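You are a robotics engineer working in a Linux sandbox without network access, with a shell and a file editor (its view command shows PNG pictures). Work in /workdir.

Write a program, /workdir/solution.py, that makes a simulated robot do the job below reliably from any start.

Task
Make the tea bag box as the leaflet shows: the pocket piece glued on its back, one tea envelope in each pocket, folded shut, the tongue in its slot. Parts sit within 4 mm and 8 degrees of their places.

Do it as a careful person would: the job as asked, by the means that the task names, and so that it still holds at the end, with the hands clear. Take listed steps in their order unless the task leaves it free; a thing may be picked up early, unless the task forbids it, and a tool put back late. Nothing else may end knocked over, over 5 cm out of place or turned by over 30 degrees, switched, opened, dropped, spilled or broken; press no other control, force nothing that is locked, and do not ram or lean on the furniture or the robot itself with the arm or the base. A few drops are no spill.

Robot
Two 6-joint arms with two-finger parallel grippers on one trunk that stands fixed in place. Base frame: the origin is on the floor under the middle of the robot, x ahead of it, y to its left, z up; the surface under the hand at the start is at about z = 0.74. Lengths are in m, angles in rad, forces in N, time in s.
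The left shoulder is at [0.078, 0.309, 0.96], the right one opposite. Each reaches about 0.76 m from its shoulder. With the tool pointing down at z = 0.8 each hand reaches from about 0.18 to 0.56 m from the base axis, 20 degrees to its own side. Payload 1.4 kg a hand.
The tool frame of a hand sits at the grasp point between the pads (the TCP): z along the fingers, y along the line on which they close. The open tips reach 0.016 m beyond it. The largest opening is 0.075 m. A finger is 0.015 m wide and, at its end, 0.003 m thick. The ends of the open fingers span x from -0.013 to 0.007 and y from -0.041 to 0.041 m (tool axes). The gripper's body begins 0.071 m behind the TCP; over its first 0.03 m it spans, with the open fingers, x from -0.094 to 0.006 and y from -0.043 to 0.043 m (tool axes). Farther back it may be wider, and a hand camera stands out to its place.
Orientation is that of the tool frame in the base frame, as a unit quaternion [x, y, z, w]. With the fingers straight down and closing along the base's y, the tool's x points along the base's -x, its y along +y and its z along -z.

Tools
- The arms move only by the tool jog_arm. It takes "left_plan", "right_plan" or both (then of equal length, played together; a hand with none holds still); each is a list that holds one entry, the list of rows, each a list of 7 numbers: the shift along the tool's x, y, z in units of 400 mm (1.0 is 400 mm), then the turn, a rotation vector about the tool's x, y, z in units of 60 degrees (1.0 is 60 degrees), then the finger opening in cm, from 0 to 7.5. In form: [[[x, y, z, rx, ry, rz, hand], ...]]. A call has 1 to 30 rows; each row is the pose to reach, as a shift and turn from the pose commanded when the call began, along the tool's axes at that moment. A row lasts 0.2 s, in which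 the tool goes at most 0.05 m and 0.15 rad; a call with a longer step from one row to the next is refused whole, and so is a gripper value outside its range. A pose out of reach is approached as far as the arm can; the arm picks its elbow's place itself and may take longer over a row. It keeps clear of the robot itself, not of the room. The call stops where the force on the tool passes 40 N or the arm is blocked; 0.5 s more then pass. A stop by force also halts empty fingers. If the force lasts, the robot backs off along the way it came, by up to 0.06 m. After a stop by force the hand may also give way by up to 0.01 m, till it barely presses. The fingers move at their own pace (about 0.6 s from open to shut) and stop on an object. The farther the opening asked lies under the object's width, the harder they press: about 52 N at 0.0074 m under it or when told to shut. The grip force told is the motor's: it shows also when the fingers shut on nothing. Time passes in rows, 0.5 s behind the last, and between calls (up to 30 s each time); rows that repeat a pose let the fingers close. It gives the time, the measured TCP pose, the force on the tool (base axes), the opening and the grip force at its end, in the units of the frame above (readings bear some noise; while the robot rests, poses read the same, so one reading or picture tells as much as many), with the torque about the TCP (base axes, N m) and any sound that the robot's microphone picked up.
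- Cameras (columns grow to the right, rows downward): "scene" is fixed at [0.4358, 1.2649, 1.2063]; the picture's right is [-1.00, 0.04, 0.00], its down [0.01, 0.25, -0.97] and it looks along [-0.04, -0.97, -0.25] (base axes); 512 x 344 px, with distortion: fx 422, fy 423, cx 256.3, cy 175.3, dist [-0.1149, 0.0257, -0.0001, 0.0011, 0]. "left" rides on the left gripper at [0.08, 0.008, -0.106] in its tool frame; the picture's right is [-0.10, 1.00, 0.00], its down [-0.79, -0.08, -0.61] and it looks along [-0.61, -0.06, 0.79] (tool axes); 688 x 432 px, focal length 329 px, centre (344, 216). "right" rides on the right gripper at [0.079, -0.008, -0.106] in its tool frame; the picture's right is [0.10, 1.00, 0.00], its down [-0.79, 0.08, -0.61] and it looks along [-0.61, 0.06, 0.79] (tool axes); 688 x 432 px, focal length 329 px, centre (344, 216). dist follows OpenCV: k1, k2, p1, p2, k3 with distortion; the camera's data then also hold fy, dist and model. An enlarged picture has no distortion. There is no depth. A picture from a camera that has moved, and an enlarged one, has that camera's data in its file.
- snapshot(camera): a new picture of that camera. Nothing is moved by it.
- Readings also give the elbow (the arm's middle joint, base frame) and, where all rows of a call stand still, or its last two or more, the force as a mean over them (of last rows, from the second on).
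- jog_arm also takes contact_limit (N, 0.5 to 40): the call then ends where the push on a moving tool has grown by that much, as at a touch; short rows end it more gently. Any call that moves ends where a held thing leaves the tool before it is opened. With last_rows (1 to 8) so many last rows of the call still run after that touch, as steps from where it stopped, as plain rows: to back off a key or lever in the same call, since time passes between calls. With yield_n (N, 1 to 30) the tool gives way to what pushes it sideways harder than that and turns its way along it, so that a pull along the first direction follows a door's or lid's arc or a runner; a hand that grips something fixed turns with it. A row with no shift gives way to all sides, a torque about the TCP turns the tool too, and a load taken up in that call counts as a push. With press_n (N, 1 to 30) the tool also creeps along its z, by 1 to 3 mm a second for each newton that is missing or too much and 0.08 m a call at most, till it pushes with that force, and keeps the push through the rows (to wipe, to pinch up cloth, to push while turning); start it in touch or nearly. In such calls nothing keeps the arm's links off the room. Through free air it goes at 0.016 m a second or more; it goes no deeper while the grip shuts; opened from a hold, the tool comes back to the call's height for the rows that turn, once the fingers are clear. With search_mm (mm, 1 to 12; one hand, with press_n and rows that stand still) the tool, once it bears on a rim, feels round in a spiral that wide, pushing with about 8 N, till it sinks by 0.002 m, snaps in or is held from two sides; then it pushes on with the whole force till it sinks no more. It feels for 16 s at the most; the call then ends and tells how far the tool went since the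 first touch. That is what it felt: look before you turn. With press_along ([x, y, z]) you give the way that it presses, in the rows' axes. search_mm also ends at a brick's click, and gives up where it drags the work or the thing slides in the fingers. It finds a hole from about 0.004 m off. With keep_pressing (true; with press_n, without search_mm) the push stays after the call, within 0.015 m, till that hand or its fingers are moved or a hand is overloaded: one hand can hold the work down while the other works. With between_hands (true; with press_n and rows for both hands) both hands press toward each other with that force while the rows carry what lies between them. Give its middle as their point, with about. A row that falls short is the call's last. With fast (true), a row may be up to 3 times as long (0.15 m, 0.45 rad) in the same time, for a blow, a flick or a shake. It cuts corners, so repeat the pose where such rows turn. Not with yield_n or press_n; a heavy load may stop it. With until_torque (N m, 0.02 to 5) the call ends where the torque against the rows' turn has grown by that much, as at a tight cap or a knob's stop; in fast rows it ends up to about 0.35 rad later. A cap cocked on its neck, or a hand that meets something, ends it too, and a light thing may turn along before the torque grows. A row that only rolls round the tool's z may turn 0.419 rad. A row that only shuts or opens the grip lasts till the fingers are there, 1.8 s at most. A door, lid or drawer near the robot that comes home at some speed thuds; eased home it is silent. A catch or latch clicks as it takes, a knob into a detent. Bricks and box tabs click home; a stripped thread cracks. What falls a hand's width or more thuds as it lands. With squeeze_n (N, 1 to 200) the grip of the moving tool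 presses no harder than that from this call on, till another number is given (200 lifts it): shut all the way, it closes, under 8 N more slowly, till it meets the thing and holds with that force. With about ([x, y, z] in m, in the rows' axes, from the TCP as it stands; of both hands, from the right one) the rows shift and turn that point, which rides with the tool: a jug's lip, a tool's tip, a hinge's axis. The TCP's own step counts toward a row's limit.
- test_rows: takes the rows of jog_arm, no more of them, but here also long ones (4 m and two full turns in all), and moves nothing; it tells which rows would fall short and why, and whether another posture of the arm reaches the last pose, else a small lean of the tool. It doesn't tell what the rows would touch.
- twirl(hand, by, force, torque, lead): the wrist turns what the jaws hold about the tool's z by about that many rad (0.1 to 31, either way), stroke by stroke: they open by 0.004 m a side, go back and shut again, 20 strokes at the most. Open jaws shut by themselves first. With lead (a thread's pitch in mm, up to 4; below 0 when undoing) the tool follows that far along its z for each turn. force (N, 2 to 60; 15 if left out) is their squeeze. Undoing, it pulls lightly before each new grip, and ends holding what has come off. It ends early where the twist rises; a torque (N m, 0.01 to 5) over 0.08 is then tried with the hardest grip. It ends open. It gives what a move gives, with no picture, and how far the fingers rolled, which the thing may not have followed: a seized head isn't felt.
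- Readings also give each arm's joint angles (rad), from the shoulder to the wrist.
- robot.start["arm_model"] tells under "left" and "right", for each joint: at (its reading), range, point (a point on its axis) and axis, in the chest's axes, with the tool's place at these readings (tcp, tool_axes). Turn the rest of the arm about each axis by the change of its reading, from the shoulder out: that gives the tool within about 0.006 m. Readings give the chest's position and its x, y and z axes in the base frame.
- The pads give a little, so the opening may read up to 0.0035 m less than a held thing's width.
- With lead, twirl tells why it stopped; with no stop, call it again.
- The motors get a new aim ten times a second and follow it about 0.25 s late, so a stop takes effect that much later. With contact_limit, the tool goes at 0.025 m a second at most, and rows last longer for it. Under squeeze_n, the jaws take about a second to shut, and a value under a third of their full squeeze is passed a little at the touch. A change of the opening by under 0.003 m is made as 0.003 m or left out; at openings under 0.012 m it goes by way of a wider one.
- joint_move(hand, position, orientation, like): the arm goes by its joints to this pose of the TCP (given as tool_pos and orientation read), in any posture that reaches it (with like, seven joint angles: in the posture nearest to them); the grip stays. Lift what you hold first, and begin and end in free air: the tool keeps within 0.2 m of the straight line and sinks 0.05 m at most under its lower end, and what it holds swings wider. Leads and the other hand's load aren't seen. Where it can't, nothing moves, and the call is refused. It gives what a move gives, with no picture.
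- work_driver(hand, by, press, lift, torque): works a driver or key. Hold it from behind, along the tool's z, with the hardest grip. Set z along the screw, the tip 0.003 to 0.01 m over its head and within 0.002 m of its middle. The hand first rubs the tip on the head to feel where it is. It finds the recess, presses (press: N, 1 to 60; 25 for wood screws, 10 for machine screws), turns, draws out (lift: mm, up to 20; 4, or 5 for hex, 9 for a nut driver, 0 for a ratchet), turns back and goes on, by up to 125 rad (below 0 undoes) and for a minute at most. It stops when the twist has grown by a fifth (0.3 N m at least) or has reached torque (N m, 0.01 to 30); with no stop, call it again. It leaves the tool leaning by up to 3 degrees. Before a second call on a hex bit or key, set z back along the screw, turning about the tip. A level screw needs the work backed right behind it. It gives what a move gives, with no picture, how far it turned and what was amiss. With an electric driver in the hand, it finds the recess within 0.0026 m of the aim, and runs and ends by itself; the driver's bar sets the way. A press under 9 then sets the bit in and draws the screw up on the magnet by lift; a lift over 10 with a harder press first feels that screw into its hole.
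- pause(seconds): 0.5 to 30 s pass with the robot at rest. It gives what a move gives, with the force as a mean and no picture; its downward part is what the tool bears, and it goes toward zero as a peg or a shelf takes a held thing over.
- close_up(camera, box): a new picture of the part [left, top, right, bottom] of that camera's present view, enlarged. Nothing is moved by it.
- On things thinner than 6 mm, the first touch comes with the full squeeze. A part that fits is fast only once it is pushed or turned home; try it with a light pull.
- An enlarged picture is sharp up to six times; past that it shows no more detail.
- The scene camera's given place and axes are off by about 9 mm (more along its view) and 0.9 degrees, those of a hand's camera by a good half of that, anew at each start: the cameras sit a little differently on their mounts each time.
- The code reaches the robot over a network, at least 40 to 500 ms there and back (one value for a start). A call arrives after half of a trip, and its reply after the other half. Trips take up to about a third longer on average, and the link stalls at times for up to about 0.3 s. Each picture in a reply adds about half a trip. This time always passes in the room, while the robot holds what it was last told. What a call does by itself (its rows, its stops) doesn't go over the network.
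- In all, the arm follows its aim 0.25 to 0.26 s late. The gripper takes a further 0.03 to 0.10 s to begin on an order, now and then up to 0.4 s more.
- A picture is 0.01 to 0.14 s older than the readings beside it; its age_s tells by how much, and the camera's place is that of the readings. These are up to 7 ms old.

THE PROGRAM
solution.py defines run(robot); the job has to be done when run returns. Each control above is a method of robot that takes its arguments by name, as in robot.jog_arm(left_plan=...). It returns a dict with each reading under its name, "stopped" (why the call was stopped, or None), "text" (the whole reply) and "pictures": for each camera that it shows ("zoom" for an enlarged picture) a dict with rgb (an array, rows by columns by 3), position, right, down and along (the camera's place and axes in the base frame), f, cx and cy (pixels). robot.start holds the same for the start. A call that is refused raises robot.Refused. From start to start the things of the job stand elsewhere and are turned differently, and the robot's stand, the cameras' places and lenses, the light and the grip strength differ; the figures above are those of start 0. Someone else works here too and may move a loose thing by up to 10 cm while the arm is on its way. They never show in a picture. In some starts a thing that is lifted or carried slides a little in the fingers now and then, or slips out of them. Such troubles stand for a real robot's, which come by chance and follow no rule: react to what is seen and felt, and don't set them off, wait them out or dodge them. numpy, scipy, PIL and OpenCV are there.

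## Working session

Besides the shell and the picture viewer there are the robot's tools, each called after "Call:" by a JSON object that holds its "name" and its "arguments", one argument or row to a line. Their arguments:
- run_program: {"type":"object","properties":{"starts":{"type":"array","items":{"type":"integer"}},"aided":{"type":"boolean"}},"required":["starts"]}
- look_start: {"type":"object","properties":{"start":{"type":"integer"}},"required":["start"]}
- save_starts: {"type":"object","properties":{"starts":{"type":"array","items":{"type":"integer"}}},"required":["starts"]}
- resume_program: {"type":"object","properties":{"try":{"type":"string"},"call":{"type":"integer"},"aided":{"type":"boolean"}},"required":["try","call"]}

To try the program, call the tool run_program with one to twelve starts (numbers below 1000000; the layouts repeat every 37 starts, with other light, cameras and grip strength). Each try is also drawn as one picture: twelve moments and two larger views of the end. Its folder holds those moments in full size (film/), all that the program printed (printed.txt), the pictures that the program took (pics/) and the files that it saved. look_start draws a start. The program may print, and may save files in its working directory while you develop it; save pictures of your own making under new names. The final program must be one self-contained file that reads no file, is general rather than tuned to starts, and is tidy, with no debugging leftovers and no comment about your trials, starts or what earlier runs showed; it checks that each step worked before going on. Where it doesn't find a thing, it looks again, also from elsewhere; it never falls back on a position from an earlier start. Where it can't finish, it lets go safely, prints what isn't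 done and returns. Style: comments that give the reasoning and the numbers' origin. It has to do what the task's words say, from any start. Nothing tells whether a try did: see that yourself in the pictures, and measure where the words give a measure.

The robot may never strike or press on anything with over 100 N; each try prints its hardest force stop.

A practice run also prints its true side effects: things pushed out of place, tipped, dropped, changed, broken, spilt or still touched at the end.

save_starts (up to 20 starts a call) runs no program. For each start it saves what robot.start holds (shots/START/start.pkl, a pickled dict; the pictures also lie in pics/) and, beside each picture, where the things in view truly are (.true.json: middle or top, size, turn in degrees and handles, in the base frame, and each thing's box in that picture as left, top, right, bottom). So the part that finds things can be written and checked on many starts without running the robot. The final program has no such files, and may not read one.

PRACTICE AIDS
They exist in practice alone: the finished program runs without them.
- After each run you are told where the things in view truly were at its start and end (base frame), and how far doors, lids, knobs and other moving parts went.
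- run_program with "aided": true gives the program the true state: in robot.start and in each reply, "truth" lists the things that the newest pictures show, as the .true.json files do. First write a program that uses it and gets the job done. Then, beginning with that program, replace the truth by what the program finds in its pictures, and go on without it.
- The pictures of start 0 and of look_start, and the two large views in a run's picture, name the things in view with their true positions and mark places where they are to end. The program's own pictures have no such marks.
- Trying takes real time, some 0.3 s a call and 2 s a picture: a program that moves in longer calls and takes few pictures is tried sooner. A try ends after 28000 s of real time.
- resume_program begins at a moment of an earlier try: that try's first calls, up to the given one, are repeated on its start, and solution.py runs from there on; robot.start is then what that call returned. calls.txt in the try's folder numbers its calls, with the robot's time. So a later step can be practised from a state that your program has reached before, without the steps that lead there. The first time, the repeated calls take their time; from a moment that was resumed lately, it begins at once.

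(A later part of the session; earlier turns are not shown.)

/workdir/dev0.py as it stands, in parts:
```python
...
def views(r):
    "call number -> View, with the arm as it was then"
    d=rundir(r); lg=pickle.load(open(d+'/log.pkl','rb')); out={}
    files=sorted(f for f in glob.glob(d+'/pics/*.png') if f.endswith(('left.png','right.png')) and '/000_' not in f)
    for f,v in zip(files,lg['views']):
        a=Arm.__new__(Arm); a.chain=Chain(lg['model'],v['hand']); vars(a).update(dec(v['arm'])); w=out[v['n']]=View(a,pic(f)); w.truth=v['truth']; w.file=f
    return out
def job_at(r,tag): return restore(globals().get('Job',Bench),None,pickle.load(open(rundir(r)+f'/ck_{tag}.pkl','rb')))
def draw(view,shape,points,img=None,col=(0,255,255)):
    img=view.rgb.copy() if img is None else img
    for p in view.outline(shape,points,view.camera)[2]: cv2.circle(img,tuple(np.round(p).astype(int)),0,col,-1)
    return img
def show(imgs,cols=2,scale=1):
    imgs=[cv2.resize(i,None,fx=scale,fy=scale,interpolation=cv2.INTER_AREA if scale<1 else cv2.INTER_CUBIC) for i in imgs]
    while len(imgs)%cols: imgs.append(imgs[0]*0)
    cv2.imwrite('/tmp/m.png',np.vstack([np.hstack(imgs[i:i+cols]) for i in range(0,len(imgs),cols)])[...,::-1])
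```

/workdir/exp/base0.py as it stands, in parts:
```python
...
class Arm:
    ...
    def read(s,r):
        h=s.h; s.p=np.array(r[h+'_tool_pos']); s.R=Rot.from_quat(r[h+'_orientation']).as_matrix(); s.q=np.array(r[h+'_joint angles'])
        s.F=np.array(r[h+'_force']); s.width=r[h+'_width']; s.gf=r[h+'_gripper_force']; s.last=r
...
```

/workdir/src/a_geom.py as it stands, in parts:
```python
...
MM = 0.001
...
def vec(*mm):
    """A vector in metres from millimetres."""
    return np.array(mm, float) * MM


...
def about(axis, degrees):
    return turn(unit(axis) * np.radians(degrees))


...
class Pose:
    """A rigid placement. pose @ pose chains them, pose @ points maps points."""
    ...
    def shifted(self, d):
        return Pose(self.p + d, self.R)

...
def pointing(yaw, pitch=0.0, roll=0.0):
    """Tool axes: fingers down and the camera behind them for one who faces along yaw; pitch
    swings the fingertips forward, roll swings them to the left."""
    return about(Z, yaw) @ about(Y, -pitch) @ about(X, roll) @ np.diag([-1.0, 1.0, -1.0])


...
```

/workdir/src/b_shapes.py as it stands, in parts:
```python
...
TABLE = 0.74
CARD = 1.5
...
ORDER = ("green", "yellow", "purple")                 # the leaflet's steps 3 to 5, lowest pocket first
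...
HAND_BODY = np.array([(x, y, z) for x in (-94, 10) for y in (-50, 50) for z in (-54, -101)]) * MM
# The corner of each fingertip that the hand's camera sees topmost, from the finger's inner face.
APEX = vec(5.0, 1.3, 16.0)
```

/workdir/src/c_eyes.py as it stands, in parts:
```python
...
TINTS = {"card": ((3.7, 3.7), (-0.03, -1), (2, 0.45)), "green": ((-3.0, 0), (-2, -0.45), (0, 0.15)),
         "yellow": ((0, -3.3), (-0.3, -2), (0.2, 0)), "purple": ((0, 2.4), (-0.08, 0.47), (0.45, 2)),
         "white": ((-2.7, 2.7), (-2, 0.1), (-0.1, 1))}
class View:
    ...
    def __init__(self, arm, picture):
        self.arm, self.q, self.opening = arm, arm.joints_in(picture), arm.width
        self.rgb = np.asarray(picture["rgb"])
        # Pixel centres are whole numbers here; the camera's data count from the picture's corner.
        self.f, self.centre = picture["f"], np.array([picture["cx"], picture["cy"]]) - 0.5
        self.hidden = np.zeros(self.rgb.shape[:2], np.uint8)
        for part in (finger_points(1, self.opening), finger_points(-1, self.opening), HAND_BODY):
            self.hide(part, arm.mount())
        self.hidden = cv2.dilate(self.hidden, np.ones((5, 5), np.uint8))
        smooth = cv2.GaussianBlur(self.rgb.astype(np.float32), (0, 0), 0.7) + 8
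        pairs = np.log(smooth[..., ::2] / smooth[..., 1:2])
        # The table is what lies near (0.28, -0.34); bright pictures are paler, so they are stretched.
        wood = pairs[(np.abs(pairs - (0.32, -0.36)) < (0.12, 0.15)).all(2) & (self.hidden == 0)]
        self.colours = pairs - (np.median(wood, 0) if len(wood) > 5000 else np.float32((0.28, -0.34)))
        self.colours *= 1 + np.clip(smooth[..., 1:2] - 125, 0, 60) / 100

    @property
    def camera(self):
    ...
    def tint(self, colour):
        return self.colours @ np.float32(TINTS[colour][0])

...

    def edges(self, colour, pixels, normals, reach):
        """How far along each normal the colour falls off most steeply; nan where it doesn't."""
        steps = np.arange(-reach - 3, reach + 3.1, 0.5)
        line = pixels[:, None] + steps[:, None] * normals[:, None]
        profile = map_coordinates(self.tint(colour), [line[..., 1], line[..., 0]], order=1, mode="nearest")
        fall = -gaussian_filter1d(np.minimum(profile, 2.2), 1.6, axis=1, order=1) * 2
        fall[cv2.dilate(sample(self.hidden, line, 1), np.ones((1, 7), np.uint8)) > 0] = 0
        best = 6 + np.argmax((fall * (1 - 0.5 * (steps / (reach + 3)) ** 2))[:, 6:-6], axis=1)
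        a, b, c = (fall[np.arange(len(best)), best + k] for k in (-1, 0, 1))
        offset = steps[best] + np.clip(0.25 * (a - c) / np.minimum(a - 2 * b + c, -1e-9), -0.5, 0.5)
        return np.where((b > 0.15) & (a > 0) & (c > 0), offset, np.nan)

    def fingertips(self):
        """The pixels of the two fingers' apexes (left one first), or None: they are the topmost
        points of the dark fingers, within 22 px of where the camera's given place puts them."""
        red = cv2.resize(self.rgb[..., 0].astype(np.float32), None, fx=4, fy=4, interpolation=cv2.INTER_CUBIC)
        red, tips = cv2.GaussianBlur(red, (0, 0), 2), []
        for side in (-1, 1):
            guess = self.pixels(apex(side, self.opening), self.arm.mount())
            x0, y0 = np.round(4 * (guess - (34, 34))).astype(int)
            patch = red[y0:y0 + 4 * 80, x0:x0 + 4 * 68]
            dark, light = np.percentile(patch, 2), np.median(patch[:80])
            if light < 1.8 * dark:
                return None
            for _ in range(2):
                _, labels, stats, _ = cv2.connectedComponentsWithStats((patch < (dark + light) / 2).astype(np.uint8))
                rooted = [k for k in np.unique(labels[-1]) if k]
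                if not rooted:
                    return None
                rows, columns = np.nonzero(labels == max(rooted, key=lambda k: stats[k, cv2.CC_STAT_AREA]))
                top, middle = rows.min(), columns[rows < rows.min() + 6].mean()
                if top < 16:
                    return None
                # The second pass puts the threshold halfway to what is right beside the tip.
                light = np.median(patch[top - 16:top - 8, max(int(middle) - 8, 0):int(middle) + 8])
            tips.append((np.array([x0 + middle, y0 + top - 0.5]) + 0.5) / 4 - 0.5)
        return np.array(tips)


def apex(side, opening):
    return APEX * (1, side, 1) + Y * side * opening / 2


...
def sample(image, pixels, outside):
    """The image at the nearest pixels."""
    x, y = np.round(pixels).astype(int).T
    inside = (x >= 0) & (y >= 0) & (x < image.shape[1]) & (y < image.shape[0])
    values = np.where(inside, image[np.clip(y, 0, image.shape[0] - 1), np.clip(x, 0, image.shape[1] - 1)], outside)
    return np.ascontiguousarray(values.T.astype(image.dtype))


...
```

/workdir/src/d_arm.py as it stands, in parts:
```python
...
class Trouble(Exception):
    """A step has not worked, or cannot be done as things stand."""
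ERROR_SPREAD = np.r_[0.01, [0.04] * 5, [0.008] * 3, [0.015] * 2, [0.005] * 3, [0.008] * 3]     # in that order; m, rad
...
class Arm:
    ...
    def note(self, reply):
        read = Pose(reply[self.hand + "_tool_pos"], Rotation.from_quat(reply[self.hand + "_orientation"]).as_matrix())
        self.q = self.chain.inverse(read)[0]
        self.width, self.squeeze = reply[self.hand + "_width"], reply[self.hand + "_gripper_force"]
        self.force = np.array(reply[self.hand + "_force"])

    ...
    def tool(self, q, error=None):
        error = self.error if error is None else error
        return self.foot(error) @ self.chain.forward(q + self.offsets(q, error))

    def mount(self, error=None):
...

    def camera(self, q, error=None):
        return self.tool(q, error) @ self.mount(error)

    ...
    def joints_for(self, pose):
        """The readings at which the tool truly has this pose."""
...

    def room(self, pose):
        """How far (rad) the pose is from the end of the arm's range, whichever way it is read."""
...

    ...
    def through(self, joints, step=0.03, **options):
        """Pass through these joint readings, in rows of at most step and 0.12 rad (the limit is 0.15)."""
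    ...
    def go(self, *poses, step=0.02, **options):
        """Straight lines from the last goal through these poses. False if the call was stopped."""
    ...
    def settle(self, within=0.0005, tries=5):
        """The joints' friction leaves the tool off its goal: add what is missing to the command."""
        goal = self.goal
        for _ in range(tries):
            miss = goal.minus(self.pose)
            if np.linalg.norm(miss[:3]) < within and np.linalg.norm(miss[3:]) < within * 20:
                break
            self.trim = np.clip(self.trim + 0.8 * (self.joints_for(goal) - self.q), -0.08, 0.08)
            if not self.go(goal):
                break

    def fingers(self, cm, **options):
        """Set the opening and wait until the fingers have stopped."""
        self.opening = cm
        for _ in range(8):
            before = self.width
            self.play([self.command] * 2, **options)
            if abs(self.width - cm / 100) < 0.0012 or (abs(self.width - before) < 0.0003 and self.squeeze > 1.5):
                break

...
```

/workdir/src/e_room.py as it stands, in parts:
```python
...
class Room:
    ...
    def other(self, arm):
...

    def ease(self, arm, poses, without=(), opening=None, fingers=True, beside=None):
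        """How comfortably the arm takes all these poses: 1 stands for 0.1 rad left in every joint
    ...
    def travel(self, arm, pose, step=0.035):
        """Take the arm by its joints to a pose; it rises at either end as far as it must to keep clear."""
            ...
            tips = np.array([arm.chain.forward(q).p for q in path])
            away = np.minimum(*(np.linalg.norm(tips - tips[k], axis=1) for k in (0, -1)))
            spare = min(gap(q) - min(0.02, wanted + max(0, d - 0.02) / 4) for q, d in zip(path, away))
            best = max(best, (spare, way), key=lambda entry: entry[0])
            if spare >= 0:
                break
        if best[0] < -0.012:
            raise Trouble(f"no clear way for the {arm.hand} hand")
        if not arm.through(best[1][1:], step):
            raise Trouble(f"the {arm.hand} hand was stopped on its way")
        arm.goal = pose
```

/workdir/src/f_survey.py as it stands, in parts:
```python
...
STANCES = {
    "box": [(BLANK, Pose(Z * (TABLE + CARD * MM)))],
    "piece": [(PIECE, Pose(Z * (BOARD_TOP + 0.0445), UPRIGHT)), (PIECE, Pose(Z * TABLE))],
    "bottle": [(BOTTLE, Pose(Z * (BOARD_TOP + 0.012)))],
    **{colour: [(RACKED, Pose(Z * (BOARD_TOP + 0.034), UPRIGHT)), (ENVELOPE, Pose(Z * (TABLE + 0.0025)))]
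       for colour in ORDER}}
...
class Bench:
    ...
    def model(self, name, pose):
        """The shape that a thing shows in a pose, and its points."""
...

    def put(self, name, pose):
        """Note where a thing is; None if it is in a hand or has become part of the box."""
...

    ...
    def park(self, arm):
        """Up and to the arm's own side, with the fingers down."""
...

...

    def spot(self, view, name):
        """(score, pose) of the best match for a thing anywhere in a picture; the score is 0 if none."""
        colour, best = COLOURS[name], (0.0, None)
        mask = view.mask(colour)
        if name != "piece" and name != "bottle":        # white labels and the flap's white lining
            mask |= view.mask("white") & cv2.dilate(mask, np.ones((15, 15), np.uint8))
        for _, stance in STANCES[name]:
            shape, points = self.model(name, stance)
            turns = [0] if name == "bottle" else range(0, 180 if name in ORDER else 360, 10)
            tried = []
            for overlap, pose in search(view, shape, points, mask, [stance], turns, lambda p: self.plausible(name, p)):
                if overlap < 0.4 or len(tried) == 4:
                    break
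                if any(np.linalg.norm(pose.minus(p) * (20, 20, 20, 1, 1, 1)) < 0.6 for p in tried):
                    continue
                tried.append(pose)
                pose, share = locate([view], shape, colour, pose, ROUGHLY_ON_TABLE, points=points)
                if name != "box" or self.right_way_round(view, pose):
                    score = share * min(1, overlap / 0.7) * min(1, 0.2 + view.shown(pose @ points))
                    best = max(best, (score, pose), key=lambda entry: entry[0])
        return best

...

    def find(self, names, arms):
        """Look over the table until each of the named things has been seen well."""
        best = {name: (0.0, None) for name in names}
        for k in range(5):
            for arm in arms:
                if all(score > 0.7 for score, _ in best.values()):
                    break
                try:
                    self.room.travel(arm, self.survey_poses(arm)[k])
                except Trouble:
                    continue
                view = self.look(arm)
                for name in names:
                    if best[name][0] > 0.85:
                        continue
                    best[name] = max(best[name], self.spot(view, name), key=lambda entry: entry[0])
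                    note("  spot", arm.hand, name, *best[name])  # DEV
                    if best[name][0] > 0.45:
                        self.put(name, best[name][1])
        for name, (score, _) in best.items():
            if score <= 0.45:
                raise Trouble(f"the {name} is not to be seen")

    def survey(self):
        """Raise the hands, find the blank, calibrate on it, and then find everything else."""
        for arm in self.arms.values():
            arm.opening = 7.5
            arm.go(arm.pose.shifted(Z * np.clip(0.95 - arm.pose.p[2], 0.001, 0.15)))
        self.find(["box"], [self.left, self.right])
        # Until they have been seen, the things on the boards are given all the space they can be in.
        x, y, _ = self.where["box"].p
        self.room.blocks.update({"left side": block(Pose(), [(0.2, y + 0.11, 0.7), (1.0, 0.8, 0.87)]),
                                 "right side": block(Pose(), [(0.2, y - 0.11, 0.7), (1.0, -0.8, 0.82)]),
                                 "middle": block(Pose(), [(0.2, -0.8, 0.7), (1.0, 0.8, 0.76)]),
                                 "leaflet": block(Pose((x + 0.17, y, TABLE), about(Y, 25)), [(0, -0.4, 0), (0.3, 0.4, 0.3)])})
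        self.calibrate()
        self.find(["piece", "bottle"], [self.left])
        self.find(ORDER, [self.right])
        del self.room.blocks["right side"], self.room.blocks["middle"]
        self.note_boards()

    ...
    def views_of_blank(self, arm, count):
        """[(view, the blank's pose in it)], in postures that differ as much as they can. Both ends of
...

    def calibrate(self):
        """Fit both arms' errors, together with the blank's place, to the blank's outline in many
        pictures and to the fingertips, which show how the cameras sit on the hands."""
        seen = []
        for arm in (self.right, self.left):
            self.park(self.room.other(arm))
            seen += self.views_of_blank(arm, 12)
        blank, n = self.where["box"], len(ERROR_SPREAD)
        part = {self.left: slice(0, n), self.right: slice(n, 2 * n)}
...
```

```bash
cd /workdir
python3 - <<'E'
p='/workdir/src/d_arm.py'; s=open(p).read()
s=s.replace("self.trim = np.clip(self.trim + 0.8 * (self.joints_for(goal) - self.q), -0.08, 0.08)","self.trim = np.clip(self.trim + 0.8 * (self.joints_for(goal) - self.q), -0.025, 0.025)")
s=s.replace('''    def fingers(self, cm''','''    def press(self, way, force, reach):
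        """Step along a direction until the tool pushes with this force. Returns the push, or None if
        nothing is met. The force reading holds the joints' friction, so only its growth counts."""
        free = None
        for _ in range(round(reach / 0.0015)):
            self.go(self.goal.shifted(way * 0.0015))
            free = -self.force @ way if free is None else free
            if -self.force @ way - free > force:
                return -self.force @ way - free
        return None

    def fingers(self, cm''')
open(p,'w').write(s)

p='/workdir/src/e_room.py'; s=open(p).read()
s=s.replace("        if not arm.through(best[1][1:], step):","        arm.trim = np.zeros(6)\n        if not arm.through(best[1][1:], step):")
open(p,'w').write(s)

p='/workdir/src/c_eyes.py'; s=open(p).read()
s=s.replace('''        self.colours = pairs - (np.median(wood, 0) if len(wood) > 5000 else np.float32((0.28, -0.34)))
''','''        self.colours = pairs - (np.median(wood, 0) if len(wood) > 5000 else np.float32((0.28, -0.34)))
        # The same differences without the logarithm: where two colours blur, these mix evenly.
        self.linear = (np.exp(self.colours) - 1) * smooth[..., 1:2]
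''')
a=s.index('    def edges('); b=s.index('    def fingertips')
s=s[:a]+'''    def edges(self, colour, pixels, normals, reach):
        """How far along each normal the colour falls off most steeply; nan where it doesn't."""
        steps = np.arange(-reach - 4, reach + 4.1, 0.5)
        line, rows = pixels[:, None] + steps[:, None] * normals[:, None], np.arange(len(pixels))
        fall, even = (-2 * gaussian_filter1d(map_coordinates(image, [line[..., 1], line[..., 0]], order=1, mode="nearest"),
                                             1.6, axis=1, order=1)
                      for image in (np.minimum(self.tint(colour), 2.2), self.linear @ np.float32(TINTS[colour][0])))
        fall[cv2.dilate(sample(self.hidden, line, 1), np.ones((1, 7), np.uint8)) > 0] = 0
        best = 8 + np.argmax((fall * (1 - 0.5 * (steps / (reach + 3)) ** 2))[:, 8:-8], axis=1)
        found = (fall[rows, best] > 0.15) & (fall[rows, best - 1] > 0) & (fall[rows, best + 1] > 0)
        # In the ratios a dark thing seems a pixel smaller all round; the linear colours put that right.
        best += np.argmax(even[rows[:, None], best[:, None] + np.arange(-3, 4)], axis=1) - 3
        a, b, c = (even[rows, best + k] for k in (-1, 0, 1))
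        return np.where(found, steps[best] + np.clip(0.25 * (a - c) / np.minimum(a - 2 * b + c, -1e-9), -0.5, 0.5), np.nan)

'''+s[b:]
open(p,'w').write(s)

p='/workdir/src/f_survey.py'; s=open(p).read()
a=s.index('    def calibrate(self):')
s=s[:a]+'''    def fit_errors(self, seen, touches):
        """Fit both arms' errors and the blank's place to the blank's corners in many pictures, to the
        fingertips, which show how the cameras sit on the hands, and to touches on the table."""
        blank, n = self.where["box"], len(ERROR_SPREAD)
        part = {self.left: slice(0, n), self.right: slice(n, 2 * n)}
        corners = np.array([(u, v, 0) for u in (-116, 25, 173) for v in (-40, 40)]) * MM
        marks = [(view, view.pixels(pose @ corners)) for view, pose in seen]
        tips = [(view, view.fingertips()) for view, _ in seen]
        tips = {arm: [pixels for view, pixels in tips if view.arm is arm and pixels is not None] for arm in part}
        if min(map(len, tips.values())) < 3:
            raise Trouble("the fingertips are not to be made out")
        tips = [(next(view for view, _ in seen if view.arm is arm), np.median(tips[arm], 0)) for arm in part]
        spread = np.r_[ERROR_SPREAD, ERROR_SPREAD, 0.03, 0.03, 0.1]

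        def blank_at(x):
            return Pose((*(blank.p[:2] + x[-3:-1]), TABLE + CARD * MM), about(Z, blank.yaw + np.degrees(x[-1])))

        def misses(x):
            """In units of their scatter: 1 px for the corners, since the joints have play, and 0.4 mm for a touch."""
            result = [view.pixels(blank_at(x) @ corners, view.arm.camera(view.q, x[part[view.arm]])) - pixels
                      for view, pixels in marks]
            for view, pixels in tips:
                a, b = view.pixels([apex(-1, view.opening), apex(1, view.opening)], view.arm.mount(x[part[view.arm]])) - pixels
                result.append(np.r_[(a + b) / 0.3, (a - b) / 0.7])
            return result + [np.array([((arm.tool(q, x[part[arm]]) @ TIP)[2] - z) / 0.0004 for arm, q, z in touches])]

        x = spread * least_squares(lambda s: np.concatenate([m.ravel() for m in misses(s * spread)] + [s]),
                                   np.r_[self.left.error, self.right.error, 0, 0, 0] / spread, loss="soft_l1", max_nfev=15).x
        scatter = [np.sqrt(np.mean(m ** 2)) for m in misses(x)[:len(marks)]]
        note("calibrated", blank_at(x), np.percentile(scatter, (50, 80, 100)), *misses(x)[len(marks):])  # DEV
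        if np.percentile(scatter, 85) > 3:
            raise Trouble("the pictures of the blank do not agree")
        for arm in part:
            arm.error = x[part[arm]]
            arm.goal = arm.tool(arm.command - arm.trim)
            note("  ", arm.hand, np.degrees(arm.error[:6]), arm.error[6:11] / MM, arm.error[11:14] / MM, np.degrees(arm.error[14:]))  # DEV
        self.put("box", blank_at(x))

    def touch_table(self, arm):
        """[(arm, joint readings, the fingertips' height)] at light touches on free spots of the table."""
        self.park(self.room.other(arm))
        side, touches = np.sign(arm.chain.base[1]), []
        spots = [Pose((x, y, TABLE + TIP[2]), pointing(-side * 40)) for x in np.arange(0.24, 0.48, 0.02) for y in np.arange(-0.3, 0.3, 0.02)]
        spots = [p for p in spots if self.room.ease(arm, [p, p.shifted(Z * 0.03)], ("table", "middle"), 0) > 1]
        arm.opening = 0.2
        for aim in ((0.3, 0.0), (0.42, side * 0.1), (0.33, side * 0.2)) if spots else ():
            spot = min(spots, key=lambda p: np.linalg.norm(p.p[:2] - aim))
            self.room.travel(arm, spot.shifted(Z * 0.05))
            arm.go(spot.shifted(Z * 0.009))
            push = arm.press(-Z, 3.5, 0.025)
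            if push:        # the links give by 0.12 mm for each newton
                touches.append((arm, arm.q, TABLE - 0.00012 * push))
            arm.go(spot.shifted(Z * 0.05))
        arm.opening = 7.5
        return touches

    def calibrate(self):
        seen = []
        for arm in (self.right, self.left):
            self.park(self.room.other(arm))
            seen += self.views_of_blank(arm, 12)
        self.fit_errors(seen, [])
        self.fit_errors(seen, self.touch_table(self.left) + self.touch_table(self.right))
'''
s=s.replace("def spot(self, view, name):","def spot(self, view, name, stances=None):")
s=s.replace("for _, stance in STANCES[name]:","for _, stance in stances or STANCES[name]:")
s=s.replace("self.spot(view, name), key","self.spot(view, name, STANCES[name][:1] if untouched else None), key")
s=s.replace("def find(self, names, arms):","def find(self, names, arms, untouched=False):")
s=s.replace('''[self.left])
        self.find(ORDER, [self.right])''','''[self.left], True)
        self.find(ORDER, [self.right], True)''')
open(p,'w').write(s)
p='/workdir/src/b_shapes.py'; s=open(p).read()
s=s.replace("# The corner of each fingertip","TIP = vec(-3, 0, 16)            # the middle of the fingers' ends\n# The corner of each fingertip")
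open(p,'w').write(s)
E
cat > t17.py <<'E'
exec(open('dev0.py').read())
ims=[]
for s in (0,9,3):
    V=views(f'023_start{s}'); job=job_at(f'023_start{s}','cal'); job.room.blocks.pop('far side')
    for n,v in V.items():
        if n>100 and np.any(v.arm.error):
            im=v.rgb.copy(); out=[]
            for name in (('piece','bottle') if v.arm.hand=='left' else ORDER):
                sc,p=job.spot(v,name,STANCES[name][:1]); out.append('%s %.2f %s'%(name,sc,np.round(p.p/MM) if p else ''))
                if p: draw(v,job.model(name,p)[0],p@job.model(name,p)[1],im)
            print(s,n,*out); ims.append(im) if v.arm.hand=='left' else 0
show(ims[:9],3,.7)
E
python3 t17.py
```

```text
0 103 piece 0.94 [395. 336. 794.] bottle 0.00 
0 106 piece 0.95 [398. 337. 791.] bottle 0.66 [523. 330. 762.]
0 110 piece 0.92 [397. 339. 789.] bottle 0.68 [516. 331. 764.]
0 114 green 0.70 [ 484. -247.  779.] yellow 0.95 [ 316. -185.  778.] purple 0.75 [ 396. -216.  782.]
0 117 green 0.84 [ 490. -246.  777.] yellow 0.77 [ 320. -189.  780.] purple 0.78 [ 404. -217.  778.]
9 108 piece 0.90 [353. 209. 787.] bottle 0.00 
9 112 piece 0.96 [353. 211. 791.] bottle 0.45 [471. 252. 759.]
9 116 piece 0.92 [354. 209. 787.] bottle 0.48 [471. 246. 759.]
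9 119 piece 0.00  bottle 0.36 [471. 249. 759.]
9 123 green 0.00  yellow 0.54 [ 308. -351.  778.] purple 0.63 [ 391. -332.  779.]
9 126 green 0.79 [ 486. -322.  777.] yellow 0.00  purple 0.74 [ 396. -334.  777.]
9 129 green 0.85 [ 481. -321.  777.] yellow 0.87 [ 308. -348.  777.] purple 0.73 [ 393. -334.  776.]
3 114 piece 0.70 [455. 321. 789.] bottle 0.00 
3 117 piece 0.91 [460. 323. 784.] bottle 0.00 
3 120 piece 0.89 [458. 320. 784.] bottle 0.71 [567. 359. 763.]
3 123 green 0.42 [ 607. -213.  782.] yellow 0.98 [ 400. -189.  777.] purple 0.58 [ 492. -199.  777.]
3 126 green 0.51 [ 573. -211.  783.] yellow 0.98 [ 400. -190.  778.] purple 0.58 [ 492. -198.  777.]
3 130 green 0.22 [ 425. -186.  782.] yellow 1.00 [ 396. -190.  780.] purple 0.00 
3 133 green 0.52 [ 579. -208.  780.] yellow 0.98 [ 399. -189.  778.] purple 0.72 [ 491. -199.  777.]
3 136 green 0.59 [ 582. -210.  779.] yellow 0.22 [ 400. -193.  782.] purple 0.60 [ 492. -200.  778.]
```

View /tmp/m.png

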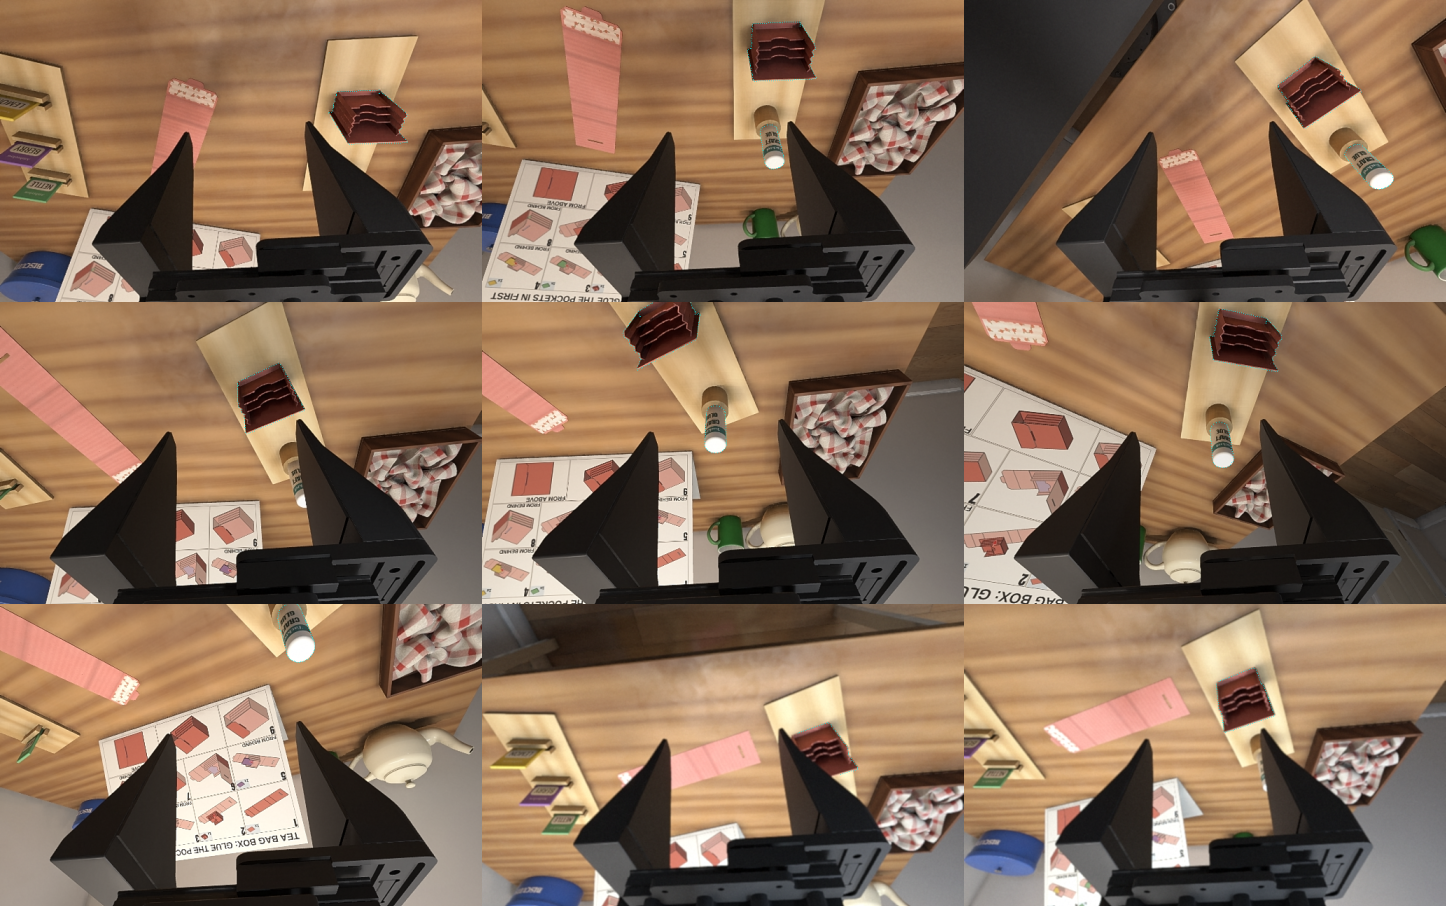

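```bash
cd /workdir && ls runs/014_start0/pics/*.png | xargs -n1 basename | tr '\n' ' '; cat mont.py; ls exp; cat exp/arm1.py | tail -40; cat $(ls -t exp/e*.py | sed -n 4p) | head -80
```

```text
087_left.png 092_left.png 100_left.png 104_left.png 108_zoom.png 111_zoom.png 113_zoom.png import sys,glob
from PIL import Image, ImageDraw
# usage: mont.py cols width rot files...  -> /tmp/m.png ; rot applies to hand-camera pictures (688 wide)
cols,w,rot=int(sys.argv[1]),int(sys.argv[2]),int(sys.argv[3])
ims=[(f,Image.open(f).convert('RGB')) for f in sys.argv[4:]]
ims=[(f,(i.rotate(rot,expand=True) if i.width!=512 and 'film' not in f else i).resize((w,int(i.height*w/i.width)),Image.LANCZOS)) for f,i in ims]
h=max(i.height for f,i in ims)
M=Image.new('RGB',(w*cols,h*((len(ims)+cols-1)//cols)))
for k,(f,i) in enumerate(ims):
    ImageDraw.Draw(i).text((3,3),f.split('/')[-1][:-4],fill=(255,255,0))
    M.paste(i,((k%cols)*w,(k//cols)*h))
M.save('/tmp/m.png')
arm1.py
base0.py
e1.py
e2.py
e3.py
e4.py
e5.py
e6.py
e7.py
e8.py
        d=c.inv()@np.array(p); u,v=344+329.4*d[0]/d[2],216+329.4*d[1]/d[2]; hh=w*432/688
        u=np.clip(u,w,688-w); v=np.clip(v,hh,432-hh)
        return s.robot.close_up(camera=s.h,box=[int(u-w),int(v-hh),int(u+w),int(v+hh)])
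def szoom(robot,p,w):
    d=np.array(p)-[0.4358,1.2649,1.2063]; z=d@[-0.0425,-0.9663,-0.2538]
    u=256.3+422*(d@[-0.999,0.044,0])/z; v=175.3+423*(d@[0.0112,0.2536,-0.9672])/z; hh=w*344/512
    return robot.close_up(camera='scene',box=[int(u-w),int(v-hh),int(u+w),int(v+hh)])
def run(robot):
    robot=Log(robot)
    try: main(robot)
    finally: robot.save()
BO=Pose([0.435,0.03,0.741],about(Z,-27))
def thing(robot,name):
    T=robot.truth; T=T['things'] if isinstance(T,dict) else T
    return [t for t in T if t['name']==name]
def boxpose(robot):
    t=thing(robot,'tea bag box')[0]; return Pose([t['centre'][0],t['centre'][1],0.7412],about(Z,t['yaw']-90))
def tool_in(frame,p,z,x):
    z=unit(z); x=unit(x-z*(z@x)); return frame@Pose(vec(*p),np.array([x,np.cross(z,x),z]).T)
def go(A,P,**kw): return A.move(P.p,P.R,**kw)
def settle(A,n=2):
    G=A.goal
    for i in range(n):
        e=G.p-A.pose.p
        if np.linalg.norm(e)<0.0007: break
        A.rows([A.cmd.shifted(e*0.7)])
def look(robot): robot.snapshot(camera='scene')
def shut(A,n):
    A.move(w=0,squeeze_n=n,hold=3)
    for i in range(6):
        w=A.width; A.move(hold=1)
        if abs(A.width-w)<0.0003 and A.gf>1.5: break
    say('shut',A.st())
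MODEL={'arm_model': {'left': {'at': [-0.48642, 0.08168, 0.0, 1.6804, 1.37619, 1.58022, -0.48119], 'range': [[-2.58309, 3.01942], [-1.53589, 2.05949], [0.0, 0.0], [0.03491, 3.05433], [-1.53589, 1.53589], [0.03491, 3.10669], [-2.05949, 2.05949]], 'point': [[0.06, 0.3, -0.0409], [0.0777, 0.3093, 0.0], [0.0777, 0.3093, 0.0], [0.0967, 0.3194, 0.2631], [0.3194, 0.4372, 0.2755], [0.3546, 0.4558, 0.2016], [0.3196, 0.4376, 0.1662]], 'axis': [[0.0, 0.0, -1.0], [-0.4674, 0.884, 0.0], [0.0, 0.0, 0.0], [-0.4674, 0.884, 0.0], [-0.4674, 0.884, 0.0], [0.884, 0.4674, 0.0033], [0.0014, -0.0098, 1.0]], 'slides': [False, False, False, False, False, False, False], 'tcp': [0.2754, 0.4387, 0.0352], 'tool_axes': [[-1.0, -0.0051, 0.0014], [-0.0051, 0.9999, 0.0098], [-0.0014, 0.0098, -1.0]]}, 'right': {'at': [0.35256, 0.33894, 0.0, 1.5324, 1.26606, 1.56382, 0.34872], 'range': [[-2.58309, 3.01942], [-1.53589, 2.05949], [0.0, 0.0], [0.03491, 3.05433], [-1.53589, 1.53589], [0.03491, 3.10669], [-2.05949, 2.05949]], 'point': [[0.06, -0.3, -0.0409], [0.0788, -0.2931, 0.0], [0.0788, -0.2931, 0.0], [0.1611, -0.2628, 0.249], [0.3974, -0.1758, 0.2338], [0.4348, -0.1621, 0.16], [0.3978, -0.1755, 0.1245]], 'axis': [[0.0, 0.0, 1.0], [-0.3453, 0.9385, 0.0], [0.0, 0.0, 0.0], [-0.3453, 0.9385, 0.0], [-0.3453, 0.9385, 0.0], [-0.9385, -0.3453, -0.0043], [0.0016, 0.0081, -1.0]], 'slides': [False, False, False, False, False, False, False], 'tcp': [0.354, -0.1746, -0.0066], 'tool_axes': [[-1.0, -0.0038, -0.0016], [-0.0038, 1.0, 0.0081], [0.0016, 0.0081, -1.0]]}}, 'chest position': [-0.0001, -0.0002, 0.9599], 'chest axes': [[1.0, 0.0, 0.0], [0.0, 1.0, 0.0], [0.0, 0.0, 1.0]]}

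def hs(robot,tag,p=None,w=70):
    szoom(robot,p if p is not None else [0.36,0.08,0.8],w); say('#%d'%robot.n,tag,' '.join(f"{a[0]}={a[1]}"+(f"/{a[2]}/{a[3]}" if len(a)>2 else '') for a in tr(robot,*HING)))
def tip(F,u,w,lean,v=0):
    z=np.array([-np.sin(np.radians(lean)),0,-np.cos(np.radians(lean))])
    return tool_in(F,(u,v,w),z,Y)@Pose(vec(3,0,-16))
def main(robot):
    L,R=Arm(robot,'left'),Arm(robot,'right'); L.w=7.5
    say(robot.start.keys())
    T=Pose([0.365,0.168,0.74],about(Z,70))
    top=lambda F,d=0: tool_in(F,(10,0,26+d),-Z,-X)@Pose(vec(0,4,0))
    go(L,top(T,30),step=0.01); settle(L); L.snap(); go(L,top(T),step=0.006); say(L.st()); shut(L,8); L.snap()
    go(L,top(T,50)); B=Pose([0.416,0.021,0.7412],about(Z,-21))
    go(L,top(B,50),joint=True); go(L,top(B,10),step=0.01); settle(L); L.snap(); say(tr(robot,'piece','box'),L.st())
    t=thing(robot,'pleated pocket piece')[0]; b=thing(robot,'tea bag box')[0]
    d=np.array(b['centre'])-t['centre']; d[2]=0
    B=Pose(B.p+d,B.R@about(Z,b['yaw']-t['yaw'])); go(L,top(B,10),step=0.01); settle(L); L.snap(); say(tr(robot,'piece','box'),L.st())
    go(L,top(B,-7),step=0.003); say(L.st()); robot.pause(seconds=5); szoom(robot,B.p,70); say(tr(robot,'piece',*HING))
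    go(L,top(B,50),step=0.005); say(L.st()); szoom(robot,B.p,100); say(tr(robot,'piece',*HING))
    robot.pause(seconds=3); szoom(robot,B.p,100); say(tr(robot,'piece',*HING))
```

```bash
cd /workdir && for r in 011 012 013 015; do ls runs/$r*/pics/*left.png 2>/dev/null | tr '\n' ' '; done; cat exp/e5.py | head -60; cat exp/e8.py | head -70
```

```text
runs/011_start0/pics/000_left.png runs/011_start0/pics/014_left.png runs/011_start0/pics/042_left.png runs/011_start0/pics/059_left.png runs/011_start0/pics/064_left.png runs/012_start0/pics/000_left.png runs/012_start0/pics/013_left.png runs/012_start0/pics/044_left.png runs/012_start0/pics/061_left.png runs/012_start0/pics/066_left.png runs/013_start0/pics/072_left.png runs/013_start0/pics/077_left.png runs/013_start0/pics/083_left.png runs/013_start0/pics/094_left.png def main(robot):
    L,R=Arm(robot,'left'),Arm(robot,'right'); L.w=7.5
    say(robot.start.keys())
    T=Pose([0.365,0.168,0.74],about(Z,70))
    top=lambda F,d=0: tool_in(F,(10,0,26+d),-Z,-X)@Pose(vec(0,4,0))
    go(L,top(T,30),step=0.01); settle(L); L.snap(); go(L,top(T),step=0.006); say(L.st()); shut(L,8); L.snap()
    go(L,top(T,50)); B=Pose([0.416,0.021,0.7412],about(Z,-21))
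    go(L,top(B,50),joint=True); go(L,top(B,10),step=0.01); settle(L); L.snap(); say(tr(robot,'piece','box'),L.st())
    t=thing(robot,'pleated pocket piece')[0]; b=thing(robot,'tea bag box')[0]
    d=np.array(b['centre'])-t['centre']; d[2]=0
    B=Pose(B.p+d,B.R@about(Z,b['yaw']-t['yaw'])); go(L,top(B,10),step=0.01); settle(L); L.snap(); say(tr(robot,'piece','box'),L.st())
    go(L,top(B,-7),step=0.003); say(L.st()); robot.pause(seconds=5); szoom(robot,B.p,70); say(tr(robot,'piece',*HING))
    go(L,top(B,50),step=0.005); say(L.st()); szoom(robot,B.p,100); say(tr(robot,'piece',*HING))
    robot.pause(seconds=3); szoom(robot,B.p,100); say(tr(robot,'piece',*HING))
def main(robot):
    L,R=Arm(robot,'left'),Arm(robot,'right'); L.w=0; R.w=0
    B0=Pose([0.365,0.095,0.802],about(Z,75)); G=B0.inv()@L.pose
    def box(p,pitch,yaw=75): return Pose(p,about(Z,yaw)@about(Y,-pitch))@G
    go(L,box([0.33,0.02,0.80],0,68)); go(L,box([0.33,0.02,0.741],0,68),step=0.008); L.move(w=7.5,hold=1)
    go(L,box([0.33,0.02,0.82],0,68),step=0.015); hs(robot,'set down')
    B=boxpose(robot)
    go(L,tip(B,180,90,20),joint=True,w=0,squeeze_n=15)
    go(R,tip(B,-60,60,-35),joint=True); go(R,tip(B,-38,8,-35),step=0.01); go(R,tip(B,-38,-9,-35),step=0.004); say(R.st()); R.snap()
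    go(L,tip(B,180,12,22)); L.snap()
    def arc(r,a): return (46+r*np.cos(np.radians(a)),r*np.sin(np.radians(a)))
    L.path([tip(B,*arc(r,a),l) for r,a,l in ((120,5,22),(113,10,22),(112,22,25),(110,32,30),(108,42,35),(100,52,40),(90,62,40),(80,72,40),(74,80,40),(73,87,40))]); hs(robot,'up'); L.snap()
    def arc2(r,a): return (45+r*np.cos(np.radians(a)),39+r*np.sin(np.radians(a)))
    L.path([tip(B,*arc2(r,a),35) for r,a in ((35,95),(35,110),(36,125),(37,140))]); hs(robot,'half'); L.snap()
    L.path([tip(B,*arc2(r,a),35) for r,a in ((38,150),(39,160),(40,170),(41,180),(42,186))]); hs(robot,'over'); L.snap(); say(L.st())
    go(R,tip(B,-75,50,-35),step=0.01);  hs(robot,'B off'); R.snap()
    L.path([tip(B,*arc2(r,a),35) for r,a in ((40,160),(40,120),(50,90),(80,50),(130,30))]); hs(robot,'released')
```

```bash
cd /workdir && python3 mont.py 3 520 0 runs/012_start0/pics/013_left.png runs/012_start0/pics/044_left.png runs/012_start0/pics/061_left.png runs/013_start0/pics/072_left.png runs/013_start0/pics/077_left.png runs/014_start0/pics/087_left.png runs/013_start0/pics/083_left.png runs/013_start0/pics/094_left.png runs/011_start0/pics/014_left.png; cat exp/e3.py | head -40
```

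```text
def main(robot):
    L,R=Arm(robot,'left'),Arm(robot,'right')
    R.move([0.30,-0.33,0.97],pointing(0,0),joint=True)
    c=BO@vec(10,0,0)
    L.move([c[0],c[1],0.80],pointing(-27-90+30*0,0),joint=True); L.move([c[0],c[1],0.765],step=0.015); say(L.st())
    for z in (0.757,0.753,0.750,0.747):
        L.move([c[0],c[1],z]); say(z,L.st())
    L.move([0.39,0.05,0.747],pointing(-27-90+82,0),step=0.01,ang=0.1); say(L.st())
    L.move([0.39,0.05,0.85]); L.snap(); say(tr(robot,*HING)); B=boxpose(robot)
    g=np.array([0.521,0.326,0.84])
    L.move([0.40,0.15,0.93],pointing(0,30),joint=True,w=6)
    L.move(g+[-0.03,0,0.07],pointing(0,30),joint=True); L.move(g,step=0.02); settle(L)
    shut(L,15); G=L.pose
    L.move(g+[0,0,0.06],step=0.01)
    L.move([0.435,0.15,0.90]); h=0.84-0.76+0.004
    L.move(B@vec(25,-20,0)+[0,0,h+0.02],pointing(-20,30)); L.move(B@vec(25,-20,0)+[0,0,h],step=0.007); say(L.st())
    L.move(B@vec(-25,-20,0)+[0,0,h],step=0.005); L.move(B@vec(-25,-20,0)+[0,0,h+0.02],step=0.01)
    L.move(B@vec(25,20,0)+[0,0,h+0.02]);L.move(B@vec(25,20,0)+[0,0,h+0.004],step=0.007); say(L.st());L.move(B@vec(25,20,0)+[0,0,h+0.02])
    L.move(B@vec(0,20,0)+[0,0,h+0.02]);L.move(B@vec(0,20,0)+[0,0,h+0.002],step=0.007); say(L.st());L.move(B@vec(0,20,0)+[0,0,h+0.02])
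    L.move(B@vec(-25,20,0)+[0,0,h+0.02]);L.move(B@vec(-25,20,0)+[0,0,h],step=0.007); say(L.st());L.move(B@vec(-25,20,0)+[0,0,h+0.02])
    L.move(B@vec(0,0,0)+[-0.03,0.05,0.15],pointing(-20,15)); L.snap()
    L.move([0.435,0.2,0.91],pointing(0,30)); L.move(G.p+[0,0,0.06],G.R); L.move(G.p+[0,0,0.035],step=0.01); settle(L); L.move(G.p,step=0.007); say(L.st())
    L.move(w=6,hold=2); L.move(g+[-0.04,0,0.08],step=0.02); say(L.st())
    a=about(Z,-3)@X; P=Pose(np.array([0.379,0.334,0.7925])+a*0.018,np.array([-Z,np.cross(-a,-Z),-a]).T)
    grip=lambda F,d=0: tool_in(F,(-d,0,31+d),X-Z,X+Z)
    L.move([0.36,0.334,0.92],pointing(0,30),w=7.5); go(L,grip(P,45)); go(L,grip(P,22),step=0.01); settle(L); L.snap(); say(L.st())
    go(L,grip(P),step=0.005); say(L.st()); shut(L,8); L.snap(); say(tr(robot,'piece'))
    L.move(L.goal.p+[0,0,0.1],step=0.015)
    go(L,grip(B.shifted([0,0,0.09])),joint=True); L.snap(); say(tr(robot,'piece'),L.st())
    go(L,grip(B.shifted([0,0,0.012])),step=0.015); settle(L); L.snap(); say(tr(robot,'piece','box'),L.st())
    go(L,grip(B.shifted([0,0,-0.003])),step=0.003); say(L.st()); robot.pause(seconds=10); szoom(robot,B.p,70); say(tr(robot,'piece',*HING))
    go(L,grip(B.shifted([0,0,0.05])),step=0.005); say(L.st()); szoom(robot,B.p,100); say(tr(robot,'piece',*HING))
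```

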